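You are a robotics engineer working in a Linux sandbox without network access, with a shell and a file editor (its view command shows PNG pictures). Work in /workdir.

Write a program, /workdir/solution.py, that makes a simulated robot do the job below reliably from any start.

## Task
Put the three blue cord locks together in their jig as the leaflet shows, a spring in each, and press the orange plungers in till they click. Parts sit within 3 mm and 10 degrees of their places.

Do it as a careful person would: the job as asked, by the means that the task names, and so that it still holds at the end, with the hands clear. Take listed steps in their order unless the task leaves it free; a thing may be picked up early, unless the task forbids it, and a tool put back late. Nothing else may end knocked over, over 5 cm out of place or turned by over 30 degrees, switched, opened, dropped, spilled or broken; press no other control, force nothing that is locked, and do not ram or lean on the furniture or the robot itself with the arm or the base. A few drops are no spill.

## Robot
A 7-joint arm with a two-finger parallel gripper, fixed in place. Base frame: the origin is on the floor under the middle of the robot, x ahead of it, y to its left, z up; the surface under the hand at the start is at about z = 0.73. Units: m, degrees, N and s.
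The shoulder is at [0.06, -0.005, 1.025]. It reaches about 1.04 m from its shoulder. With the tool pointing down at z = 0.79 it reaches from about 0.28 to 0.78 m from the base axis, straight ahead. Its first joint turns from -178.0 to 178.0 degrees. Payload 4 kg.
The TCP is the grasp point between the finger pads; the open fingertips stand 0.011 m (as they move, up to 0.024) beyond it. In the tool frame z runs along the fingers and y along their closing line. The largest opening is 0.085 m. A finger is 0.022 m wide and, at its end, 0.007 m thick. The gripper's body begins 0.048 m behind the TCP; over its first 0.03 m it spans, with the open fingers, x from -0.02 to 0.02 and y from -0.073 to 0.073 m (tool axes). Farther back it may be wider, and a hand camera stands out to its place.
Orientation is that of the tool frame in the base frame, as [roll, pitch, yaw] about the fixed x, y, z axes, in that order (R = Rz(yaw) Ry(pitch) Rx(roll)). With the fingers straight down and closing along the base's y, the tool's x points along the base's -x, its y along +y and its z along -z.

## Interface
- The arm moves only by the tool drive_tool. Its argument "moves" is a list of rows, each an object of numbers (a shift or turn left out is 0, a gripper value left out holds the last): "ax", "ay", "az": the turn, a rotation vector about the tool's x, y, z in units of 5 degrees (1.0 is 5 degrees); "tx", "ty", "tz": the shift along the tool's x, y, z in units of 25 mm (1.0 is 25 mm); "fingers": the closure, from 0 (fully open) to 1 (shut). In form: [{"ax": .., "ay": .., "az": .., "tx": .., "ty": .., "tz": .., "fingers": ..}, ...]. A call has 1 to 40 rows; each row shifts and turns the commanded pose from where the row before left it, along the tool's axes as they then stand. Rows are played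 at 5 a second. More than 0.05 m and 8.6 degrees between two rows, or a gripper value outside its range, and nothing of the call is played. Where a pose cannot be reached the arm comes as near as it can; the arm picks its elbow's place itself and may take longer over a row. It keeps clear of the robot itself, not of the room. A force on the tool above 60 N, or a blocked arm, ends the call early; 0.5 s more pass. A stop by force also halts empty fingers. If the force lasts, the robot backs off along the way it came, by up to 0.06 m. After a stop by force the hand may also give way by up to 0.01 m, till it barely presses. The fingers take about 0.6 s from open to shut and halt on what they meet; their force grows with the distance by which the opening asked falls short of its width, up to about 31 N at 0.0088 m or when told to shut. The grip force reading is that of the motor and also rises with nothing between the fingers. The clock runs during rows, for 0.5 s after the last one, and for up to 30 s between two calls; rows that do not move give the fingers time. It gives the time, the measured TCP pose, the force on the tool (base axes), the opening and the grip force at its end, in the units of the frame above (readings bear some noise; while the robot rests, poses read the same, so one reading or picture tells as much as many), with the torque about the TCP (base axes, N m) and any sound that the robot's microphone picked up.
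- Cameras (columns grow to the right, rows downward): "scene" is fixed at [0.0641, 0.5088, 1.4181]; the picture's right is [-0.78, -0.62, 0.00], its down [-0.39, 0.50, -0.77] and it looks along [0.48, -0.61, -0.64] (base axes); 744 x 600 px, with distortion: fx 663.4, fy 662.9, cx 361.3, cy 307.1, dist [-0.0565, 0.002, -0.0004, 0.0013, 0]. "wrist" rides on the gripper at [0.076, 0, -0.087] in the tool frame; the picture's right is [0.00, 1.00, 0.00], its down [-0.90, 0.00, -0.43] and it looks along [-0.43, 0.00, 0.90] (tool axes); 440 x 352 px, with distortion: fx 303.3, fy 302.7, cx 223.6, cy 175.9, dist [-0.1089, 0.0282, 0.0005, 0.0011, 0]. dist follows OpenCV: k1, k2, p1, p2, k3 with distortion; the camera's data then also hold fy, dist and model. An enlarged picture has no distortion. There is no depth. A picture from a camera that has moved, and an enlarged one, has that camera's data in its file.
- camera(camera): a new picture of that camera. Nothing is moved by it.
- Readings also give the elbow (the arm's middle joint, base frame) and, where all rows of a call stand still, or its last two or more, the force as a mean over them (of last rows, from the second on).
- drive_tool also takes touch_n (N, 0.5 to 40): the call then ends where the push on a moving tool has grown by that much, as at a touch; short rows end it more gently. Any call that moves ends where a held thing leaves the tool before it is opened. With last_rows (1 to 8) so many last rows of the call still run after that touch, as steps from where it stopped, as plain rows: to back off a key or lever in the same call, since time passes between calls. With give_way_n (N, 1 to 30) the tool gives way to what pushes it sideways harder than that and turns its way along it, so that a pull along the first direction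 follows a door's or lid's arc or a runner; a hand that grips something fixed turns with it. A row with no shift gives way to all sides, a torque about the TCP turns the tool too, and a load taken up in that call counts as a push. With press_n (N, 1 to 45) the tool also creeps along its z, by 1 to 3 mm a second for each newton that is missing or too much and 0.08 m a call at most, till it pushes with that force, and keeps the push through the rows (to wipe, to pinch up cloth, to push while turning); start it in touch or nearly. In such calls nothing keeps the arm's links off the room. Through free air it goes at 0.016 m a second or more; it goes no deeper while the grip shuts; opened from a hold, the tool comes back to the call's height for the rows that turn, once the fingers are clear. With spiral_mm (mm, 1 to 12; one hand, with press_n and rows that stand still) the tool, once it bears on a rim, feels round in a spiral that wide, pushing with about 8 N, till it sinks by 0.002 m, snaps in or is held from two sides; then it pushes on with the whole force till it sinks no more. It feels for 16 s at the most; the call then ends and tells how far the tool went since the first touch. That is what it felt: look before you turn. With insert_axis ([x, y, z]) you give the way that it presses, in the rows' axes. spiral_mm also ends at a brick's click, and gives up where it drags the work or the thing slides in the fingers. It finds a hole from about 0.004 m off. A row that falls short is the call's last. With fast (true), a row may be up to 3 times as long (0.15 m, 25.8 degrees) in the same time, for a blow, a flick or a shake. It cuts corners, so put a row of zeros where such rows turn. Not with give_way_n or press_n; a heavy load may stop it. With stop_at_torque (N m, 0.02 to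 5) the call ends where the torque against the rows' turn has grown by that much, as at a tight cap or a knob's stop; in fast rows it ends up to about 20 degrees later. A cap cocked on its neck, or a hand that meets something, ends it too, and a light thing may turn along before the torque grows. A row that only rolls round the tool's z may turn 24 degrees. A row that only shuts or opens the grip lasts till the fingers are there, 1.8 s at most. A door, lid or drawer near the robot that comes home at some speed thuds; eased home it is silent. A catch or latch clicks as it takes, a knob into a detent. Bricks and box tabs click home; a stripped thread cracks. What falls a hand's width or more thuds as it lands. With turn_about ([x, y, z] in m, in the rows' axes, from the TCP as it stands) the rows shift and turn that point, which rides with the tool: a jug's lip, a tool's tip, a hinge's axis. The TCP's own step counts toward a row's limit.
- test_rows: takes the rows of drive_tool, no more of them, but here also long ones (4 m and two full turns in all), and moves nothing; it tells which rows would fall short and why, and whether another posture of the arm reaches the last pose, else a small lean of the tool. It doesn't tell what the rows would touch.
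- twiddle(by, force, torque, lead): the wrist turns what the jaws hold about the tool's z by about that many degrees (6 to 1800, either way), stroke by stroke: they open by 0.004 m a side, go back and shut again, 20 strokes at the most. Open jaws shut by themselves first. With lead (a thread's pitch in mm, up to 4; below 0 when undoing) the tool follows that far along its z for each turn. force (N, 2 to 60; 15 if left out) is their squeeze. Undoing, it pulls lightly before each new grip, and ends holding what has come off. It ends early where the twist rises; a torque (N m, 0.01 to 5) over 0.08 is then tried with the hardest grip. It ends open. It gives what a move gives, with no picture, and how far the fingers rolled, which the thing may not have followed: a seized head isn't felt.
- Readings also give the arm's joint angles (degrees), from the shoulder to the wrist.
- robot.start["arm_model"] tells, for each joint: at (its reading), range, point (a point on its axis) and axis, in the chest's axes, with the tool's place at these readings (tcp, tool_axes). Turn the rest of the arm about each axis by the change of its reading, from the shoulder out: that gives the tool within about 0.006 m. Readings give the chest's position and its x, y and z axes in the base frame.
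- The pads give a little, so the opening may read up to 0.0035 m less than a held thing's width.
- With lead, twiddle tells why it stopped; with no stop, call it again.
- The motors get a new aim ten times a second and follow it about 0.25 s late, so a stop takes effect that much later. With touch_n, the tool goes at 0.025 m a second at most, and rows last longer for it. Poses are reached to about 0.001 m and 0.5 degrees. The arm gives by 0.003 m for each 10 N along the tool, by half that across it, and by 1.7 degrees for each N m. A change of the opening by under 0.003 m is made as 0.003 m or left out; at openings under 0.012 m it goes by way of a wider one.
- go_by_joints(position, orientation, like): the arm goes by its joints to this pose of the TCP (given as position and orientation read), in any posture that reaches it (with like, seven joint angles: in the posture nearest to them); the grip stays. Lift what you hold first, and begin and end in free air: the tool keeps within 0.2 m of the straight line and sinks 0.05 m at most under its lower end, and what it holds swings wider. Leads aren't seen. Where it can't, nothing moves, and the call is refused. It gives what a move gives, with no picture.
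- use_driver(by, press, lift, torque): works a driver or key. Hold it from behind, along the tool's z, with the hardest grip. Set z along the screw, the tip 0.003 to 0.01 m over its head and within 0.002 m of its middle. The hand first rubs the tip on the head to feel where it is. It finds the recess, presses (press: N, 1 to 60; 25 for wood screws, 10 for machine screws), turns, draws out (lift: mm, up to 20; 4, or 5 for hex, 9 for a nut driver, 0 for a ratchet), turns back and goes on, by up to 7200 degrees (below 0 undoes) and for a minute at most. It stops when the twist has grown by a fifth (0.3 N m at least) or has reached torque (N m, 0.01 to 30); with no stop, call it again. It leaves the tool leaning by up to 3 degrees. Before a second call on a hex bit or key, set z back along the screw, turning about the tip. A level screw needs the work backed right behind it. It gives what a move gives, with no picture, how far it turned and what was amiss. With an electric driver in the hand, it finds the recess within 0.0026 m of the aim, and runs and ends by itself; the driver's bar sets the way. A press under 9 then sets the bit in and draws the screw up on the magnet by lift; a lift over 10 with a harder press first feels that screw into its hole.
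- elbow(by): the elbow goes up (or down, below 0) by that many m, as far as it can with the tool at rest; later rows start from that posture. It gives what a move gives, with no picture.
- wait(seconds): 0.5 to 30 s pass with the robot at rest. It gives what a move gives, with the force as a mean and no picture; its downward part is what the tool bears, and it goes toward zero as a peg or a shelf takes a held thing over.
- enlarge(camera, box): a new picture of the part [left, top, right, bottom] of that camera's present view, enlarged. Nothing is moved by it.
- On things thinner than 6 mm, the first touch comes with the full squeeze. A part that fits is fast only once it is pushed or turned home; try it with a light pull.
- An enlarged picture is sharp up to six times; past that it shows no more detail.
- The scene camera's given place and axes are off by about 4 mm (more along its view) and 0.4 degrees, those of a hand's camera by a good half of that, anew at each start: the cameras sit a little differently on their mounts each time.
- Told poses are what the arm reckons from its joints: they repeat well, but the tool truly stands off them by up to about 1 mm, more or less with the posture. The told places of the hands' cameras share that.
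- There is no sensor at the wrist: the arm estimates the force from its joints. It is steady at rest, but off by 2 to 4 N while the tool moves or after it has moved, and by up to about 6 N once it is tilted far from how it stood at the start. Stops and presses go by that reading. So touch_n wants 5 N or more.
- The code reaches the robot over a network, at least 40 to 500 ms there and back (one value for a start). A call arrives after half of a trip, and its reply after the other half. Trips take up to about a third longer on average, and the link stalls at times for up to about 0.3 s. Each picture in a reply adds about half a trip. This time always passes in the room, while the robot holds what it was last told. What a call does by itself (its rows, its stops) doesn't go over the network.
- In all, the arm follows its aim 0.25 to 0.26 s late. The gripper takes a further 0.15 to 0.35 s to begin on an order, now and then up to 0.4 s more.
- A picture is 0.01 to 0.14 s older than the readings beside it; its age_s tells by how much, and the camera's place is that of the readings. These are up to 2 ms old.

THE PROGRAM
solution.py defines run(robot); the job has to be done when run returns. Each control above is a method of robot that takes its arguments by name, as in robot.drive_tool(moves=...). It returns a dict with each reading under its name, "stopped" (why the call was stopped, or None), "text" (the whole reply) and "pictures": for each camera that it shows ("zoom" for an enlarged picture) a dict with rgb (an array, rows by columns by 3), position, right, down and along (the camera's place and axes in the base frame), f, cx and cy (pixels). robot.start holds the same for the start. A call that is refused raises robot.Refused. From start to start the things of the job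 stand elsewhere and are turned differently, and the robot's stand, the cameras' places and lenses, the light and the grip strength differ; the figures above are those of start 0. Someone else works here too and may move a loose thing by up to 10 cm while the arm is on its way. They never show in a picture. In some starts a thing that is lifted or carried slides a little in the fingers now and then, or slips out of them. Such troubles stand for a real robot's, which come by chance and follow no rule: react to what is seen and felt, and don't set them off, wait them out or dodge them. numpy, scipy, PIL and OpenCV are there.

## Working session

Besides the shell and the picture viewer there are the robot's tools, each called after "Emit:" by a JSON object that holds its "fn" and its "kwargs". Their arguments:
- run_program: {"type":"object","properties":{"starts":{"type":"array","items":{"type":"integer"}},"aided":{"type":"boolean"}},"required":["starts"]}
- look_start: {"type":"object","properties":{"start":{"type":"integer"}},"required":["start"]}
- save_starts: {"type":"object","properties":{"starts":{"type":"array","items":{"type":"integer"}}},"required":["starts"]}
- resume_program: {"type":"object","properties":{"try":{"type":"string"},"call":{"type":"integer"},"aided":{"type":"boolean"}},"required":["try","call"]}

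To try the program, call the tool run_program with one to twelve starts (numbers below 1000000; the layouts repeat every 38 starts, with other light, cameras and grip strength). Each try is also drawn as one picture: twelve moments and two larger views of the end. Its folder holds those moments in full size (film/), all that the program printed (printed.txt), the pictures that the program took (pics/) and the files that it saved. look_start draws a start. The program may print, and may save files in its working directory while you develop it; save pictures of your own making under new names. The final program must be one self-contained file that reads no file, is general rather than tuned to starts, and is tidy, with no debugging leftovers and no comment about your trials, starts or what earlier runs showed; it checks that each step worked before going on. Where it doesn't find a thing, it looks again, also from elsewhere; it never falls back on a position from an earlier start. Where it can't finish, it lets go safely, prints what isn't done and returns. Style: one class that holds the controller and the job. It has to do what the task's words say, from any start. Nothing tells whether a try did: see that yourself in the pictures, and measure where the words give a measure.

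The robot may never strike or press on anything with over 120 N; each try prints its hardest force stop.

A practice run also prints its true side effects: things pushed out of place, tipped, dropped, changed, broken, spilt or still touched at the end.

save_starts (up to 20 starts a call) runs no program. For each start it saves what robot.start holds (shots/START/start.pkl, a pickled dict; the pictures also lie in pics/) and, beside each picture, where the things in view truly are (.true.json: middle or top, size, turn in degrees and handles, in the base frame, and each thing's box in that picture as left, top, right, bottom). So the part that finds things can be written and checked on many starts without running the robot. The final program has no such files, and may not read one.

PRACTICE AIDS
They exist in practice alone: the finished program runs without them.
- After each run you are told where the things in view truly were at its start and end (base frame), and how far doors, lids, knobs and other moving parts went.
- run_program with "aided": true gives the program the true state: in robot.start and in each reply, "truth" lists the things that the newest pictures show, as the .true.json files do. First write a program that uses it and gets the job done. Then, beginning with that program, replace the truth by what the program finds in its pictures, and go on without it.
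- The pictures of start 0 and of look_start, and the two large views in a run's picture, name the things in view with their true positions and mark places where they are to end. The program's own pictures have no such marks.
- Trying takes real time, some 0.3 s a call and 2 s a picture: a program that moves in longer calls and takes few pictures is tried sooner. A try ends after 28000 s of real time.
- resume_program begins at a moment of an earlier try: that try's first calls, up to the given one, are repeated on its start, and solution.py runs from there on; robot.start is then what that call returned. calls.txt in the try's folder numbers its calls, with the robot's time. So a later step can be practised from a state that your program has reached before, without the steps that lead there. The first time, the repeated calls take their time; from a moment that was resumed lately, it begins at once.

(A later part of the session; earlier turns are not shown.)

```bash
cd /workdir && cat src/a_base.py src/b_vision.py
```

```text
"""Puts three barrel cord locks together in their jig: barrels, then springs, then plungers.

Lengths are in mm and angles in degrees, in the robot's base frame. A pose is a 4 x 4 matrix.
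A part's own frame has its origin under the middle of its foot, z along its axis and x along
the wide side of its oval section.
"""
import re
from collections import Counter
from functools import lru_cache, partial
from itertools import product
from types import SimpleNamespace as Record

import cv2
import numpy as np
from scipy.optimize import least_squares
from scipy.spatial.transform import Rotation

X, Y, Z = np.eye(3)

# The work.
TABLE = 730.0
PLATE = TABLE + 8.0
SOCKET_PITCH = 55.0
SOCKET_DEPTH = 12.0
KINDS = ("barrel", "spring", "plunger")
HEIGHT = {"barrel": 36.0, "spring": 16.0, "plunger": 32.0}
SEAT = {"barrel": PLATE, "spring": PLATE + 3.0, "plunger": PLATE + 19.5}
RIM = PLATE + HEIGHT["barrel"]
LEAFLET_WIDTH, LEAFLET_HEIGHT, LEAFLET_SLOPE = 420.0, 265.0, np.tan(np.radians(60))

# The robot.
SHOULDER = np.array([60.0, -5.0, 1025.0])
UPPER_ARM, FOREARM, WRIST_TO_TCP = 420.8, 314.3, 309.5
WRIST_REACH = 733.0
FINGERTIP = 24.0
FULL_OPENING = 85.0

# Maps of the table have cells of 1 mm, with x along their rows.
MAP_CORNER, MAP_SHAPE = np.array([100.0, -700.0]), (1400, 1100)


# ---------------------------------------------------------------------------------------------
# Geometry
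# ---------------------------------------------------------------------------------------------

def wrap(angle, period=360.0):
    return (angle + period / 2) % period - period / 2


def heading(vector):
    return np.degrees(np.arctan2(vector[1], vector[0]))


def unit(vector):
    return vector / max(np.linalg.norm(vector), 1e-9)


def turn(vector):
    """Rotation matrix of a rotation vector."""
    return cv2.Rodrigues(np.radians(np.asarray(vector, float)))[0]


def pose_of(position=(0, 0, 0), axes=np.eye(3)):
    pose = np.eye(4)
    pose[:3, :3], pose[:3, 3] = axes, position
    return pose


def shifted(pose, shift):
    return pose_of(pose[:3, 3] + shift, pose[:3, :3])


def carried(pose, points):
    return np.asarray(points, float) @ pose[:3, :3].T + pose[:3, 3]


def tool_axes(yaw, tilt=0.0):
    """Yaw is the heading of the camera's side; a positive tilt swings the fingertips that way."""
    return turn(yaw * Z) @ np.diag([1.0, -1.0, -1.0]) @ turn(tilt * Y)


def yaw_and_tilt(pose):
    return heading(pose[:3, 1]) + 90, np.degrees(np.arctan2(pose[2, 0], -pose[2, 2]))


def oval(a, b, z, power=2.8):
    angle = np.arange(64) * np.pi / 32
    c, s = np.cos(angle), np.sin(angle)
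    radius = (np.abs(c / a) ** power + np.abs(s / b) ** power) ** (-1 / power)
    return np.c_[radius * c, radius * s, np.full(64, float(z))]


def loft(*sections):
    return np.vstack([oval(*section) for section in sections])


def box(x, y, z, step=1e3):
    """Points on the faces of a box, at most `step` apart."""
    ticks = [np.linspace(*span, int(np.ceil(abs(span[1] - span[0]) / step)) + 1) for span in (x, y, z)]
    grid = np.array(list(product(*ticks)))
    return grid[((grid == grid.min(0)) | (grid == grid.max(0))).any(1)]


def coil(phase):
    """Centre line of a spring's wire: six turns, the outer two closed."""
    turns = np.linspace(0, 6, 145)
    angle = np.radians(360 * turns + phase)
    return np.c_[5.45 * np.cos(angle), 5.45 * np.sin(angle), np.interp(turns, [0, 1, 5, 6], [0.5, 1.6, 14.4, 15.5])]


# Each thing as a list of convex solids.
SOLIDS = {
    "barrel": [loft((12.2, 8.8, 0), (12.7, 9.3, 0.5), (12.7, 9.3, 35.5), (12.2, 8.8, 36))],
    "spring": [loft((6, 6, 0, 2), (6, 6, 16, 2))],
    "plunger": [loft((8.5, 5.2, 0), (10, 6.7, 1.8), (10, 6.7, 22.6)),
                loft((12.9, 9.4, 22), (12.9, 9.4, 29.5), (11.3, 7.8, 31.6), (2, 1.4, 32))],
    "socket": [loft((17.15, 13.7, 0), (17.15, 13.7, SOCKET_DEPTH))],
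    "seated barrel": [loft((12.7, 9.3, 11), (12.7, 9.3, 35.5), (12.2, 8.8, 36))],
}
SOLIDS["seated plunger"] = SOLIDS["plunger"][1:]
POINTS = {kind: np.vstack(solids) for kind, solids in SOLIDS.items()}

# The ways in which a part can rest: the turn from upright, and after what yaw it looks the same.
RESTS = {
    "barrel": [(0 * X, 180), (90 * X, 180), (90 * Y, 180)],
    "spring": [(0 * X, 1), (90 * X, 180)],
    "plunger": [(0 * X, 180), (180 * X, 180), (82 * X, 360), (82 * Y, 360)],
}


def middle(kind, pose):
    return carried(pose, POINTS[kind][:, 2].max() / 2 * Z)


def resting(kind, axes, xy, ground):
    """Pose of a part so turned, with its middle over `xy` and its lowest point on the ground."""
    foot = np.asarray(xy)[:2] - axes[:2, 2] * HEIGHT[kind] / 2
    return pose_of([*foot, ground - (POINTS[kind] @ axes[2]).min()], axes)


def end_for_end(kind, pose):
    return pose @ pose_of(HEIGHT[kind] * Z, turn(180 * X))


# ---------------------------------------------------------------------------------------------
# Pictures
# ---------------------------------------------------------------------------------------------

# The least score of a fit that counts as having seen the thing.
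SURE = {"barrel": 0.58, "spring": 0.67, "plunger": 0.52, "socket": 0.6}


def view_of(picture):
    """An undistorted picture as a view: its pixels, its camera's pose and its lens matrix."""
    u, _, vt = np.linalg.svd(np.array([picture["right"], picture["down"], picture["along"]]).T)
    lens = np.array([[picture["f"], 0, picture["cx"]], [0, picture["f"], picture["cy"]], [0, 0, 1.0]])
    camera = pose_of(1000 * np.asarray(picture["position"]), u @ vt)
    return Record(rgb=np.asarray(picture["rgb"], np.float32), camera=camera, lens=lens)


def project(view, points):
    rays = (points - view.camera[:3, 3]) @ view.camera[:3, :3] @ view.lens.T
    return rays[..., :2] / np.maximum(rays[..., 2:], 1.0)


def on_level(view, pixel, z):
    """Where the ray through a pixel meets a level plane."""
    ray = view.camera[:3, :3] @ np.linalg.solve(view.lens, [*pixel, 1.0])
    return view.camera[:3, 3] + ray * (z - view.camera[2, 3]) / ray[2]


def scale_at(view, point):
    """Pixels per mm."""
    return view.lens[0, 0] / ((point - view.camera[:3, 3]) @ view.camera[:3, 2])


def in_picture(view, pixels, border=0):
    return ((pixels >= border) & (pixels < np.array(view.rgb.shape[1::-1]) - border)).all(-1)


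def rescaled(view, point, scale):
    """The view resampled to so many pixels per mm at a point."""
    factor = scale / scale_at(view, point)
    rgb = cv2.resize(view.rgb, None, fx=factor, fy=factor,
                     interpolation=cv2.INTER_AREA if factor < 1 else cv2.INTER_CUBIC)
    resize = np.array([[factor, 0, (factor - 1) / 2], [0, factor, (factor - 1) / 2], [0, 0, 1]])
    return Record(rgb=rgb, camera=view.camera, lens=resize @ view.lens)


def from_above(view, image, z):
    """An image of the view laid on the level z of the map; NaN where it doesn't reach."""
    plane = np.c_[X, Y, np.array([*MAP_CORNER, z]) - view.camera[:3, 3]]
    return cv2.warpPerspective(image.astype(np.float32), view.lens @ view.camera[:3, :3].T @ plane, MAP_SHAPE[::-1],
                               flags=cv2.INTER_LINEAR | cv2.WARP_INVERSE_MAP, borderValue=np.nan)


def sample(image, pixels):
    pixels = np.asarray(pixels, np.float32).reshape(len(pixels), -1, 2)
    return cv2.remap(image, pixels, None, cv2.INTER_LINEAR, borderValue=np.nan)


def blur(image, sigma):
    return cv2.GaussianBlur(image, (0, 0), sigma)


def gradient(image):
    return np.dstack([cv2.Sobel(image, cv2.CV_32F, 1, 0), cv2.Sobel(image, cv2.CV_32F, 0, 1)])


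def disc(radius):
    return cv2.getStructuringElement(cv2.MORPH_ELLIPSE, (2 * int(radius) + 1,) * 2)


def grown(mask, radius):
    return cv2.dilate(mask.astype(np.uint8), disc(radius)) > 0


def filled(shape, outlines):
    """Mask of the convex hulls of some sets of pixels."""
    mask = np.zeros(shape[:2], np.uint8)
    for pixels in outlines:
        cv2.fillConvexPoly(mask, cv2.convexHull(np.round(8 * pixels).astype(np.int32)), 1, shift=3)
    return mask > 0


def silhouette(view, solids):
    return filled(view.rgb.shape, [project(view, points) for points in solids])


def placed(kind, pose):
    return [carried(pose, points) for points in SOLIDS[kind]]


def peaks(score, radius, least):
    """Local maxima as (value, column, row), the highest first."""
    highest = cv2.dilate(score, np.ones((2 * radius + 1,) * 2, np.uint8))
    rows, columns = np.nonzero((score >= highest) & (score > least))
    return sorted(zip(score[rows, columns], columns, rows), reverse=True)


def tints(view):
    """Log ratios of red and of green to blue, with the light's own cast taken off."""
    logs = np.log(blur(view.rgb, 0.8) + 10)
    ratios = logs[..., :2] - logs[..., 2:]
    plain = (np.abs(ratios) < 0.4).all(-1) & (view.rgb.max(-1) < 250)
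    return np.moveaxis(ratios - (np.median(ratios[plain], axis=0) if plain.any() else 0), -1, 0)


def colour_mask(view, kind):
    """Pixels of the colour of a barrel or of a plunger, whose top sunlight can bleach to cream."""
    if kind == "socket":
        return view.rgb.mean(2) < np.percentile(view.rgb, 25)
    red, green = tints(view)
    if kind.endswith("barrel"):
        return (red < -0.3) & (green < -0.15)
    orange = (red > 0.85) & (green > 0.2 * red) & (green < 0.75 * red)
    return orange | (view.rgb[..., 0] > 243) & (view.rgb[..., 2] < 205) & (red > 0.1)


def contrasts(view, kind):
    """Images that are high on that kind of thing and low around it: in plain light, in glare and in shade."""
    weights = {"barrel": [-0.5, -0.5, 1], "plunger": [1, 0, -0.75], "socket": [-0.33, -0.33, -0.33]}
    images = [view.rgb @ np.float32(weights[kind.split()[-1]])]
    if kind.endswith("plunger"):
        red, green, blue = cv2.split(view.rgb)
        images += [1.5 * np.maximum(green, 225), 30 * np.log((red + 15) / (blue + 15))]
    return [blur(image, 1.0) for image in images]


def outline(view, kind, pose, hidden):
    """Points along a thing's visible outline (in its own frame), with their normals in the picture."""
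    points, normals = [], []
    solids = [project(view, solid) for solid in placed(kind, pose)]
    for i, (solid, pixels) in enumerate(zip(SOLIDS[kind], solids)):
        a = cv2.convexHull(pixels.astype(np.float32), returnPoints=False).ravel()
        b = np.roll(a, -1)
        edges = pixels[b] - pixels[a]
        lengths = np.linalg.norm(edges, axis=1) + 1e-9
        ends = np.cumsum(lengths)
        along = (np.arange(120) + 0.5) / 120 * ends[-1]
        k = np.searchsorted(ends, along)
        t = ((ends[k] - along) / lengths[k])[:, None]
        spots = pixels[a[k]] * t + pixels[b[k]] * (1 - t)
        normal = edges[k][:, ::-1] * [1, -1] / lengths[k, None]
        normal *= np.sign(((spots - pixels.mean(0)) * normal).sum(1))[:, None]
        covered = hidden | filled(hidden.shape, solids[:i] + solids[i + 1:])
        free = sample(covered.astype(np.float32), spots + 2 * normal)[:, 0] == 0
        points.append((solid[a[k]] * t + solid[b[k]] * (1 - t))[free])
        normals.append(normal[free])
    return np.vstack(points), np.vstack(normals)


def edge_offsets(images, pixels, normals, reach):
    """How far out along each normal one of the images falls most steeply, and how steeply."""
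    steps = np.arange(-reach - 1.5, reach + 1.6, 0.5)
    profiles = np.array([sample(image, pixels[:, None] + steps[:, None] * normals[:, None]) for image in images])
    fall = np.nan_to_num(profiles[..., :-2] - profiles[..., 2:]).max(0)
    best = fall[:, 1:-1].argmax(1) + 1
    before, top, after = (fall[np.arange(len(fall)), best + i] for i in (-1, 0, 1))
    fine = np.clip((before - after) / 2 / np.minimum(before - 2 * top + after, -1e-6), -1, 1)
    return steps[best + 1] + fine / 2, top


def fit_outline(view, kind, guess, slack, axes=np.eye(3), hidden=None, reach=3.0):
    """Refines a pose by the thing's outline.

    `slack` tells how far the guess may be off: three shifts along `axes` and three turns about them.
    The fit's score is the share of the outline that lies on an edge; what lies in glare counts half.
    """
    images = contrasts(view, kind)
    hidden = np.zeros(images[0].shape, bool) if hidden is None else hidden
    glare = np.float32(~grown(view.rgb[..., 1] < 245, 3))
    pivot = carried(guess, POINTS[kind].mean(0))
    scale, slack = scale_at(view, pivot), np.array([*slack, 0.15])

    def pose_at(state):
        rotation = turn(axes @ state[3:6])
        return pose_of(pivot + axes @ state[:3] - rotation @ pivot, rotation) @ guess

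    state, score = np.zeros(7), 0.0
    for width in reach * np.array([1, 1, 0.7, 0.5, 0.3, 0.2, 0.2]):
        pose = pose_at(state)
        points, normals = outline(view, kind, pose, hidden)
        if len(points) < 25:
            return Record(pose=guess, score=0.0)
        pixels = project(view, carried(pose, points))
        offsets, steepness = edge_offsets(images, pixels, normals, max(width, 0.8) * scale)
        misses = offsets / scale - state[6]
        trust = np.clip(steepness / max(0.3 * np.percentile(steepness, 75), 1.5), 0, 1) ** 2
        slopes = [((project(view, carried(pose_at(state + 0.01 * step), points)) - pixels) * normals).sum(1)
                  for step in np.eye(7)[:6]]
        slopes = np.c_[np.array(slopes).T * 100 / scale, np.ones(len(points))]
        change = np.zeros(7)
        for _ in range(5):
            spread = max(width / 4, 0.15)
            weights = trust / (spread ** 2 + (misses - slopes @ change) ** 2) / 6
            change = np.linalg.solve(slopes.T * weights @ slopes + np.diag(slack ** -2),
                                     slopes.T * weights @ misses - state / slack ** 2)
        state = state + change
        on_edge = trust * np.exp(-((misses - slopes @ change) / 0.45) ** 2)
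        score = float(np.mean(np.fmax(on_edge, 0.5 * sample(glare, pixels)[:, 0])))
    return Record(pose=pose_at(state), score=score)


def slide_template(view, image, kind, guess, draw, reach, method=cv2.TM_CCORR):
    """Slides the drawing of a part over the image; the best pose on the guess's level and its score."""
    centre = middle(kind, guess)
    scale, pixels = scale_at(view, centre), project(view, carried(guess, POINTS[kind]))
    border = (1.0 if kind == "spring" else 3.0) * scale
    low, high = np.floor(pixels.min(0) - border).astype(int), np.ceil(pixels.max(0) + border).astype(int)
    start = np.maximum(low - int(reach * scale), 0)
    stop = np.maximum(high + int(reach * scale), 0)
    window = image[start[1]:stop[1], start[0]:stop[0]]
    if (np.array(window.shape[1::-1]) < high - low).any():
        return Record(pose=guess, score=0.0)
    template = draw(lambda points: project(view, carried(guess, points)) - low, (high - low)[::-1])
    _, score, _, corner = cv2.minMaxLoc(cv2.matchTemplate(window, template, method))
    found = on_level(view, project(view, centre) + start + corner - low, centre[2])
    return Record(pose=shifted(guess, found - centre), score=score)


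def match_shape(view, kind, guesses, reach):
    """Each guess moved to where its silhouette best fits the edges and the colour, the best first."""
    def draw(to_pixels, shape):
        inside = filled(shape, [to_pixels(solid) for solid in SOLIDS[kind]]).astype(np.float32)
        rim = gradient(blur(inside, 0.8))
        return np.dstack([0.7 * rim / np.linalg.norm(rim, axis=2).sum(), 0.3 * inside / inside.sum()])

    view = rescaled(view, middle(kind, guesses[0]), 2.0)
    edges, *others = [gradient(image) for image in contrasts(view, kind)]
    for other in others:
        edges = np.where((other ** 2).sum(2, keepdims=True) > (edges ** 2).sum(2, keepdims=True), other, edges)
    edges /= np.linalg.norm(edges, axis=2, keepdims=True) + 15
    image = np.dstack([edges, colour_mask(view, kind).astype(np.float32)])
    return sorted((slide_template(view, image, kind, guess, draw, reach) for guess in guesses),
                  key=lambda fit: -fit.score)


COIL_SCALE = 4.0  # pixels per mm at which springs are matched


def grain(grey):
    """Direction and clarity of the fine lines in an image, whether they are bright or dark."""
    gx, gy = cv2.split(gradient(blur(grey, 0.2 * COIL_SCALE) - blur(grey, 0.6 * COIL_SCALE)))
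    tensor = blur(np.dstack([gx * gx - gy * gy, 2 * gx * gy, gx * gx + gy * gy]), 0.4 * COIL_SCALE)
    return tensor[..., :2] / (tensor[..., 2] + 0.1 * cv2.blur(tensor[..., 2], (25, 25)) + 400)[..., None]


def match_coil(view, guesses, reach, hidden=None):
    """Each guess moved to where the drawn wire of a spring best matches the picture, the best first."""
    def draw(to_pixels, shape):
        canvas = np.zeros(2 * np.array(shape), np.uint8)
        line = np.round((2 * to_pixels(wire) + 0.5) * 16).astype(np.int32)
        cv2.polylines(canvas, [line], False, 255, int(1.4 * COIL_SCALE), cv2.LINE_AA, 4)
        return grain(cv2.resize(canvas, None, fx=0.5, fy=0.5, interpolation=cv2.INTER_AREA).astype(np.float32))

    wire = coil(0)
    view = rescaled(view, middle("spring", guesses[0]), COIL_SCALE)
    image = grain(view.rgb.mean(2))
    if hidden is not None:
        image[cv2.resize(hidden.astype(np.uint8), image.shape[1::-1]) > 0] = 0
    image += 1e-3
    fits = [slide_template(view, image, "spring", guess, draw, reach, cv2.TM_CCORR_NORMED) for guess in guesses]
    return sorted(fits, key=lambda fit: -fit.score)


def spun(pose, step):
    """A spring's pose turned round its own axis in steps."""
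    return [pose @ pose_of(axes=turn(angle * Z)) for angle in range(0, 360, step)]


def tipped(kind, pose, rotation):
    """A pose turned about the part's middle by a rotation vector in the base frame."""
    centre = middle(kind, pose)
    return pose_of(centre - turn(rotation) @ centre, turn(rotation)) @ pose


def find_shape(view, kind, guesses, reach, slack, axes=np.eye(3), hidden=None):
    """The best of some guesses, moved by up to `reach` and then refined by the outline."""
    rough = match_shape(view, kind, guesses, reach)[0]
    fit = fit_outline(view, kind, rough.pose, slack, axes, hidden)
    return Record(pose=fit.pose, score=(fit.score + rough.score) / 2)


def find_coil(view, guesses, reach, tips, hidden=None):
    """The best of some guesses for a spring, moved by up to `reach` and then tried with small turns."""
    fit = match_coil(view, [pose for guess in guesses for pose in spun(guess, 90)], reach, hidden)[0]
    fit = match_coil(view, spun(fit.pose, 30), 3, hidden)[0]
    for tip in tips:
        poses = [tipped("spring", fit.pose, step * tip) for step in (-3, -2, -1, 1, 2, 3)]
        best = match_coil(view, [pose @ pose_of(axes=turn(spin * Z)) for pose in poses for spin in (-20, 0, 20)],
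                          3, hidden)[0]
        fit = best if best.score > fit.score + 0.015 else fit
    return fit


def find_resting(view, kind, xy, ground, reach, hidden=None):
    """The pose of a part that rests on the ground within `reach` of `xy`, however it stands or lies."""
    fits = []
    for tip, period in RESTS[kind]:
        guesses = [resting(kind, turn(yaw * Z) @ turn(tip), xy, ground) for yaw in range(0, period, 15)]
        if kind == "spring":
            fits.append(find_coil(view, guesses, reach, [3 * Z] if tip.any() else [], hidden))
        else:
            fits.append(find_shape(view, kind, guesses, reach, [3, 3, 0.3, 0.3, 0.3, 15], hidden=hidden))
    best = max(fits, key=lambda fit: fit.score + 0.04 * (fit is fits[0]))
    if kind != "spring" and best.score < 0.8:
        leaning = [find_shape(view, kind, [fit.pose], 3, [3, 3, 3, 20, 20, 20], hidden=hidden) for fit in fits]
        best = max([best, *leaning], key=lambda fit: fit.score + 0.08 * (fit is best))
    if kind == "barrel" and not mouth_first(view, best.pose):
        best.pose = end_for_end(kind, best.pose)
    inside = silhouette(view, placed(kind, best.pose))
    if hidden is not None and (inside & hidden).sum() > 0.35 * inside.sum():
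        best.score = 0.0
    if kind == "plunger" and best.score < 0.76 and not holds_orange(view, inside):
        best.score = 0.0
    return best


def colour_covered(view, kind, pose):
    """The pixels of a part's colour in its silhouette, less the others there."""
    return (2 * colour_mask(view, kind)[silhouette(view, placed(kind, pose))] - 1).sum()


def holds_orange(view, inside):
    """Whether a part of a view has the strong colour of a plunger, which wood and sunlight lack."""
    return inside.any() and np.percentile(tints(view)[0][inside], 97) > 0.7


def mouth_first(view, pose):
    """Whether the z of a barrel's pose points to its mouth, and not to its closed end."""
    blue = contrasts(view, "barrel")[0]

    def level(points):
        return np.median(np.nan_to_num(sample(blue, project(view, carried(pose, points)))))

    if pose[2, 2] > 0.7:
        return level(oval(5, 3, 36)) < 0.75 * level(oval(11.5, 8.2, 36))
    side = 9.3 * Y * np.sign((view.camera[:3, 3] - pose[:3, 3]) @ pose[:3, 1])
    cord_hole = oval(2.5, 2.5, 0)[:, [0, 2, 1]] + side
    return level(cord_hole + 26 * Z) < level(cord_hole + 10 * Z)
```

```bash
cd /workdir && cat src/c_survey.py src/d_arm.py
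```

```text
# ---------------------------------------------------------------------------------------------
# The table as a whole
# ---------------------------------------------------------------------------------------------

def cells(points):
    """Map coordinates (column, row) of points."""
    return np.asarray(points)[..., :2] - MAP_CORNER


def map_value(table_map, points):
    column, row = np.moveaxis(np.clip(cells(points) + 0.5, 0, np.array(MAP_SHAPE[::-1]) - 1).astype(int), -1, 0)
    return table_map[row, column]


def mean_of(layers):
    """Mean of some maps over those that reach each cell; NaN where none does."""
    total, count = np.zeros(MAP_SHAPE, np.float32), np.zeros(MAP_SHAPE, np.float32)
    for layer in layers:
        total += np.nan_to_num(layer)
        count += np.isfinite(layer)
    return total / np.where(count > 0, count, np.nan)


def stacked(heights, solids):
    """A height map with some solids put on it."""
    heights = heights.copy()
    for solid in solids:
        np.maximum(heights, np.float32(solid[:, 2].max()), out=heights, where=filled(MAP_SHAPE, [cells(solid)]))
    return heights


def room_map(free):
    """How far each cell is from the nearest one that isn't free."""
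    return cv2.distanceTransform(free.astype(np.uint8), cv2.DIST_L2, 5)


def socket_pose(jig, index):
    return jig @ pose_of((index - 1) * SOCKET_PITCH * X)


def jig_solids(jig):
    plate = [carried(jig, box((-82, 82), (-27, 27), (-8, 0))), carried(jig, box((-105, 105), (-12, 12), (-8, -2)))]
    return plate + [placed("socket", socket_pose(jig, index))[0] for index in range(3)]


def jig_candidates(views):
    """Poses at which three dark rings stand in a row, the likeliest first."""
    radius = np.hypot(*np.mgrid[-22:23, -22:23])
    ring = blur(((radius > 10.5) & (radius < 16.5)).astype(np.float32), 1.5)
    score = np.zeros(MAP_SHAPE, np.float32)
    for view in views:
        dark = from_above(view, -np.log(view.rgb.mean(2) + 20), PLATE + 8)
        unseen, dark = grown(np.isnan(dark), 18), np.nan_to_num(dark, nan=-5.0)
        spread = np.sqrt(np.abs(cv2.blur(dark ** 2, ring.shape) - cv2.blur(dark, ring.shape) ** 2) + 0.01)
        match = cv2.filter2D(dark, -1, ring - ring.mean()) / (ring.size * ring.std() * spread)
        score = np.maximum(score, np.where(unseen, 0, match))
    near = cv2.dilate(score, np.ones((7, 7), np.uint8))
    yaws = np.arange(0, 180, 2)
    arms = SOCKET_PITCH * np.c_[np.cos(np.radians(yaws)), np.sin(np.radians(yaws))]
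    found = []
    for value, *cell in peaks(score, 12, 0.25)[:60]:
        ends = [np.nan_to_num(sample(image, cell + side * arms)[:, 0]) for image in (near, score) for side in (-1, 1)]
        worth = np.minimum(np.minimum(ends[0], ends[1]), value) + 0.1 * (ends[2] + ends[3])
        found.append((worth.max(), pose_of([*(MAP_CORNER + cell), PLATE], turn(yaws[worth.argmax()] * Z))))
    return [pose for worth, pose in sorted(found, key=lambda entry: -entry[0]) if worth > 0.25]


def find_leaflet(views, jig):
    """Pose of the middle of the leaflet's foot, a long dark-to-bright edge behind the jig; x points back."""
    back = jig[:3, 1] * np.sign(jig[:3, 1] @ (jig[:3, 3] - SHOULDER))
    slopes = (gradient(blur(from_above(view, np.log(view.rgb.mean(2) + 20), TABLE), 1.5)) @ np.float32(back[:2])
              for view in views)
    rise = cv2.dilate(np.nan_to_num(mean_of(np.clip(slope / 0.3, -1, 1) for slope in slopes)), np.ones((3, 3)))
    across, along = np.meshgrid(np.arange(60.0, 300), np.arange(-500.0, 500), indexing="ij")
    best, foot = 0.35, None
    for yaw in np.arange(-30, 30.1, 0.5):
        frame = pose_of([*jig[:2, 3], TABLE], turn((heading(back) + yaw) * Z))
        strip = np.nan_to_num(sample(rise, cells(carried(frame, np.dstack([across, along, 0 * along])))))
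        _, value, _, (column, row) = cv2.minMaxLoc(cv2.blur(strip, (int(LEAFLET_WIDTH), 1)))
        if value > best:
            best, foot = value, frame @ pose_of([across[row, column], along[row, column], 0])
    return foot


def leaflet_solid(foot):
    half, depth = LEAFLET_WIDTH / 2 + 12, LEAFLET_HEIGHT / LEAFLET_SLOPE
    profile = [(-4, 0), (depth - 4, LEAFLET_HEIGHT), (depth + 40, 0)]
    return carried(foot, [(x, y, z) for x, z in profile for y in (-half, half)])


def leaflet_heights(foot):
    """Height map of the leaflet and of the stores that stand beside it, farther back."""
    columns, rows = np.meshgrid(np.arange(MAP_SHAPE[1]), np.arange(MAP_SHAPE[0]))
    x, y = np.moveaxis((np.dstack([columns, rows]) + MAP_CORNER - foot[:2, 3]) @ foot[:2, :2], -1, 0)
    foot_line = np.where(np.abs(y) < LEAFLET_WIDTH / 2 + 12, -4, 50)
    return (TABLE + np.clip((x - foot_line) * LEAFLET_SLOPE, 0, LEAFLET_HEIGHT) + 70 * (x > 90)).astype(np.float32)


def glints(view, hidden):
    """Map of fine detail that runs in more than one direction, as a spring's does."""
    hidden = ~(from_above(view, hidden, TABLE + 8) == 0)
    slope = np.nan_to_num(gradient(blur(from_above(view, np.log(view.rgb.mean(2) + 30), TABLE + 8), 0.7)))
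    gx, gy = cv2.split(slope * ~hidden[..., None])
    xx, yy, xy = cv2.split(blur(np.dstack([gx * gx, gy * gy, gx * gy]), 4))
    return np.where(hidden, np.nan, np.sqrt(np.abs((xx + yy) / 2 - np.hypot((xx - yy) / 2, xy))))


def read_table(views, jig):
    """What wide views show: where they saw the table, its bare and its cluttered places, and possible parts."""
    layers = {name: [] for name in ("tint", "glint", "barrel", "plunger")}
    for view in views:
        red, green = tints(view)
        colours = {kind: grown(~grown(~colour_mask(view, kind), 1), 1) for kind in ("barrel", "plunger")}
        images = {"tint": np.clip(np.maximum(red, green - np.minimum(red, 0)), 0, 0.5), **colours}
        for name, image in images.items():
            layers[name].append((view, np.where(view.hidden, np.nan, image)))
        scale = scale_at(view, on_level(view, np.array(view.hidden.shape[::-1]) / 2, TABLE))
        busy = grown(view.hidden | colours["barrel"] | colours["plunger"], 4 * scale)
        layers["glint"].append((view, busy | grown(silhouette(view, jig_solids(jig)), 3 * scale)))

    tint = mean_of(from_above(view, image, TABLE + 12) for view, image in layers["tint"])
    glint = np.nan_to_num(np.exp(mean_of(np.log(glints(view, busy) + 0.01) for view, busy in layers["glint"])))
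    tinted = ~grown(~grown(tint > 0.2, 3), 3)
    clutter = grown(~grown(~tinted, 16), 24) & tinted
    scores = {"spring": glint}
    for kind in ("barrel", "plunger"):
        share = mean_of(from_above(view, image, TABLE + 22) for view, image in layers[kind])
        scores[kind] = blur(np.nan_to_num(share), 7)
    spots = [Record(kind=kind, xy=MAP_CORNER + cell, strength=value) for kind in KINDS
             for value, *cell in peaks(scores[kind], 10, 0.15 if kind == "spring" else 0.06)]
    return Record(seen=np.isfinite(tint), bare=(tint < 0.13) & (glint < 0.15), clutter=clutter, spots=spots)


# ---------------------------------------------------------------------------------------------
# The arm and the hand
# ---------------------------------------------------------------------------------------------

def wrist_of(pose):
    return pose[:3, 3] - WRIST_TO_TCP * pose[:3, 2]


def bearing(point):
    """Heading of a point as seen from the shoulder."""
    return heading(np.asarray(point)[:2] - SHOULDER[:2])


def reachable(pose, spare=0.0):
    """Whether the arm gets to a pose with its elbow up and its joints clear of their stops."""
    arm = wrist_of(pose) - SHOULDER
    length = np.linalg.norm(arm)
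    if not 290 + spare < length < WRIST_REACH - spare or np.hypot(*arm[:2]) < 200:
        return False
    droop = np.arccos((length ** 2 + FOREARM ** 2 - UPPER_ARM ** 2) / (2 * length * FOREARM))
    elbow_axis = unit(np.cross(Z, arm))
    forearm = turn(np.degrees(droop) * elbow_axis) @ arm / length
    hand_axis = unit(np.cross(forearm, pose[:3, 2]))
    twist, bend, roll = np.degrees(np.arccos(np.clip(
        [hand_axis @ elbow_axis, forearm @ pose[:3, 2], -hand_axis @ pose[:3, 1]], -1, 1)))
    return twist < 100 and 18 < bend < 112 and roll < 160 - spare


def within_reach(pose):
    """The pose, drawn level toward the shoulder if the arm is too short for it."""
    x, y, z = wrist_of(pose) - SHOULDER
    excess = np.hypot(x, y) - np.sqrt(max((WRIST_REACH - 0.5) ** 2 - z ** 2, 0))
    return shifted(pose, -max(excess, 0) * unit(np.array([x, y, 0])))


def finger_boxes(inner, outer):
    """Boxes (x, y and z spans) of the fingers, as their faces move between two half openings."""
    one = [((-11, 11), (inner, outer + 7), (-14, FINGERTIP)), ((-11, 11), (outer, outer + 13.5), (-14, 18)),
           ((-14, 14), (outer, outer + 31), (-27, -11))]
    return one + [(x, (-y[1], -y[0]), z) for x, y, z in one]


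@lru_cache(maxsize=None)
def hand_points(closed, opened):
    """Points on the hand in the tool's frame, for all openings between two."""
    body = [((-20, 20), (-45, 45), (-80, -25)), ((-14, 14), (-73, 73), (-85, -48)), ((-40, 40), (-40, 40), (-145, -85)),
            ((-55, -32), (-20, 20), (-120, -82)), ((40, 98), (-14, 14), (-116, -83)),
            ((-46, 78), (-47, 47), (-165, -141)), ((-46, 46), (-46, 46), (-350, -165))]
    return np.vstack([box(*spans, step=5) for spans in finger_boxes(closed / 2, opened / 2)]
                     + [box(*spans, step=24) for spans in body])


def headroom(heights, pose, points):
    """How far a pose could sink before these points of the hand met the height map."""
    points = carried(pose, points)
    return (points[:, 2] - map_value(heights, points)).min()


def between(start, goal, step):
    """Poses on the straight way from one pose to another, without the first."""
    rotation = Rotation.from_matrix(goal[:3, :3] @ start[:3, :3].T).as_rotvec(degrees=True)
    shift = goal[:3, 3] - start[:3, 3]
    count = int(max(np.linalg.norm(shift) / step, np.linalg.norm(rotation) / 8)) + 1
    return [pose_of(start[:3, 3] + t * shift, turn(t * rotation) @ start[:3, :3])
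            for t in np.arange(1, count + 1) / count]


def swing(start, start_yaw, goal):
    """Poses from one to another, with the wrist going straight and the hand turning within its stops."""
    (yaw, tilt), start_tilt = yaw_and_tilt(goal), yaw_and_tilt(start)[1]
    yaw = bearing(wrist_of(goal)) + wrap(yaw - bearing(wrist_of(goal)))
    dip = min(abs(yaw - start_yaw) / 120, 1)
    poses = []
    for t in np.linspace(0, 1, 2 + int(abs(yaw - start_yaw) / 5 + abs(tilt - start_tilt) / 4
                                       + np.linalg.norm(goal[:3, 3] - start[:3, 3]) / 22)):
        lean = (start_tilt + t * (tilt - start_tilt)) * (1 - 0.7 * dip * np.sin(np.pi * t))
        axes = tool_axes(start_yaw + t * (yaw - start_yaw), lean)
        position = (1 - t) * wrist_of(start) + t * wrist_of(goal) + WRIST_TO_TCP * axes[:, 2]
        poses.append(pose_of([*position[:2], (1 - t) * start[2, 3] + t * goal[2, 3]], axes))
    return poses


# Where the pads take each part: a stretch of its axis, and how far the fingertips go down it.
GRIP_LINE = {"barrel": (8.0, 36.0), "spring": (0.0, 16.0), "plunger": (21.5, 30.5)}
GRIP_DEPTH = {"barrel": 12.0, "spring": 9.0, "plunger": 8.5}
PAD_MARKS = np.array([[0, 0, FINGERTIP], [15, 0, 0], [0, 15, 0]])  # points by which grasps are compared


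def lean_of(axis, yaw):
    """The tilt at which a hand with that yaw points straight down a part's axis."""
    return np.degrees(np.arctan2(-axis @ turn(yaw * Z)[:, 0], axis[2]))


def closings(kind, pose):
    """The yaws with which the hand can close on a part, as (yaw, the part's width, whether on its flats)."""
    if kind != "spring":
        lines = [(pose[:3, 1], 19, True), (pose[:3, 0], 26, False)]
    elif abs(pose[2, 2]) > 0.97:
        lines = [(turn(yaw * Z)[:, 0], 12, True) for yaw in range(0, 180, 15)]
    else:
        lines = [(unit(np.cross(Z, pose[:3, 2])), 12, True)]
    if abs(pose[2, 2]) < 0.25:
        lines.append((pose[:3, 2], HEIGHT[kind], False))
    return [(heading(line) + side, width, flats) for line, width, flats in lines if abs(line[2]) < 0.5
            for side in (-90, 90)]


def next_leans(kind, lean):
    """The leans at which a part may be put down again, each with what that costs."""
    if abs(lean) < 25:
        return [(0.0, 0.0)]
    flat = np.sign(lean) * (82.0 if kind == "plunger" else 90.0)
    if abs(lean) > 135:
        return [(flat, 0.0), (-flat, 0.0), (np.sign(lean) * 180.0, 8.0)]
    return [(0.0, 0.0), (flat, 8.0)] + [(np.sign(lean) * 10.0, 0.3)] * (kind == "spring")


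def grasps(kind, pose, heights, gap):
    """The ways to take a part with so much room beside each pad.

    A grasp is `direct` if the part can go from it into the jig; otherwise the part is to be put down
    with the lean `rest` and taken again.
    """
    ends = [pose, end_for_end(kind, pose)] if kind == "spring" else [pose]
    for part, (yaw, width, flats) in ((part, closing) for part in ends for closing in closings(kind, part)):
        hand = hand_points(width, width + 2 * gap)
        if width == HEIGHT[kind]:  # by its two ends, to be laid down elsewhere
            lean, rests = 90.0, [(90.0, 10.0)]
            line = middle(kind, part) + np.linspace(-4, 4, 29)[:, None] * Z
        else:
            lean = lean_of(part[:3, 2], yaw)
            rests = next_leans(kind, lean)
            line = carried(part, np.linspace(*GRIP_LINE[kind], 29)[:, None] * Z)
        if kind == "spring" and abs(lean) > 110:
            continue
        top = line[:, 2].max()
        centre = line[line[:, 2] > top - GRIP_DEPTH[kind]].mean(0)
        offsets = (0, -4, 4, -8, 8) if abs(lean) < 25 else range(-16, 17, 2)
        for tilt, offset in product(range(-45, 50, 5) if abs(lean) > 25 else range(-40, 50, 10), offsets):
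            axes = tool_axes(yaw, tilt)
            tip = np.array([*centre[:2], top - GRIP_DEPTH[kind]]) + offset * turn(yaw * Z)[:, 0]
            tool = pose_of(tip - FINGERTIP * axes[:, 2], axes)
            tool[2, 3] -= min(headroom(heights, tool, hand) - 1.2, 0)
            x, _, z = carried(np.linalg.inv(tool), line).T
            hold = np.clip(np.minimum(11 - np.abs(x), FINGERTIP - z) / 2.5, 0, 1).mean() * np.ptp(GRIP_LINE[kind])
            if hold < 1.5 or not reachable(tool, 4) or not reachable(shifted(tool, 45 * Z), 4):
                continue
            for rest, cost in rests:
                change = wrap(rest - lean)
                down = -tool_axes(yaw, tilt + change)[2]
                body = carried(np.linalg.inv(tool) @ part, POINTS[kind])
                if abs(tilt + change) > 55 or (hand @ down).max() > (body @ down).max() - 1:
                    continue
                direct = flats and tilt == 0 and abs(lean) < 5 and hold > 0.45 * GRIP_DEPTH[kind]
                cost += (5 * (not direct) + (not flats) + max(abs(tilt), abs(tilt + change)) / 40 + abs(offset) / 12
                         + 6 * max(0, 1 - hold / (0.85 * GRIP_DEPTH[kind])))
                yield Record(tool=tool, part=part, width=width, gap=gap, direct=direct, rest=rest, cost=cost)
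```

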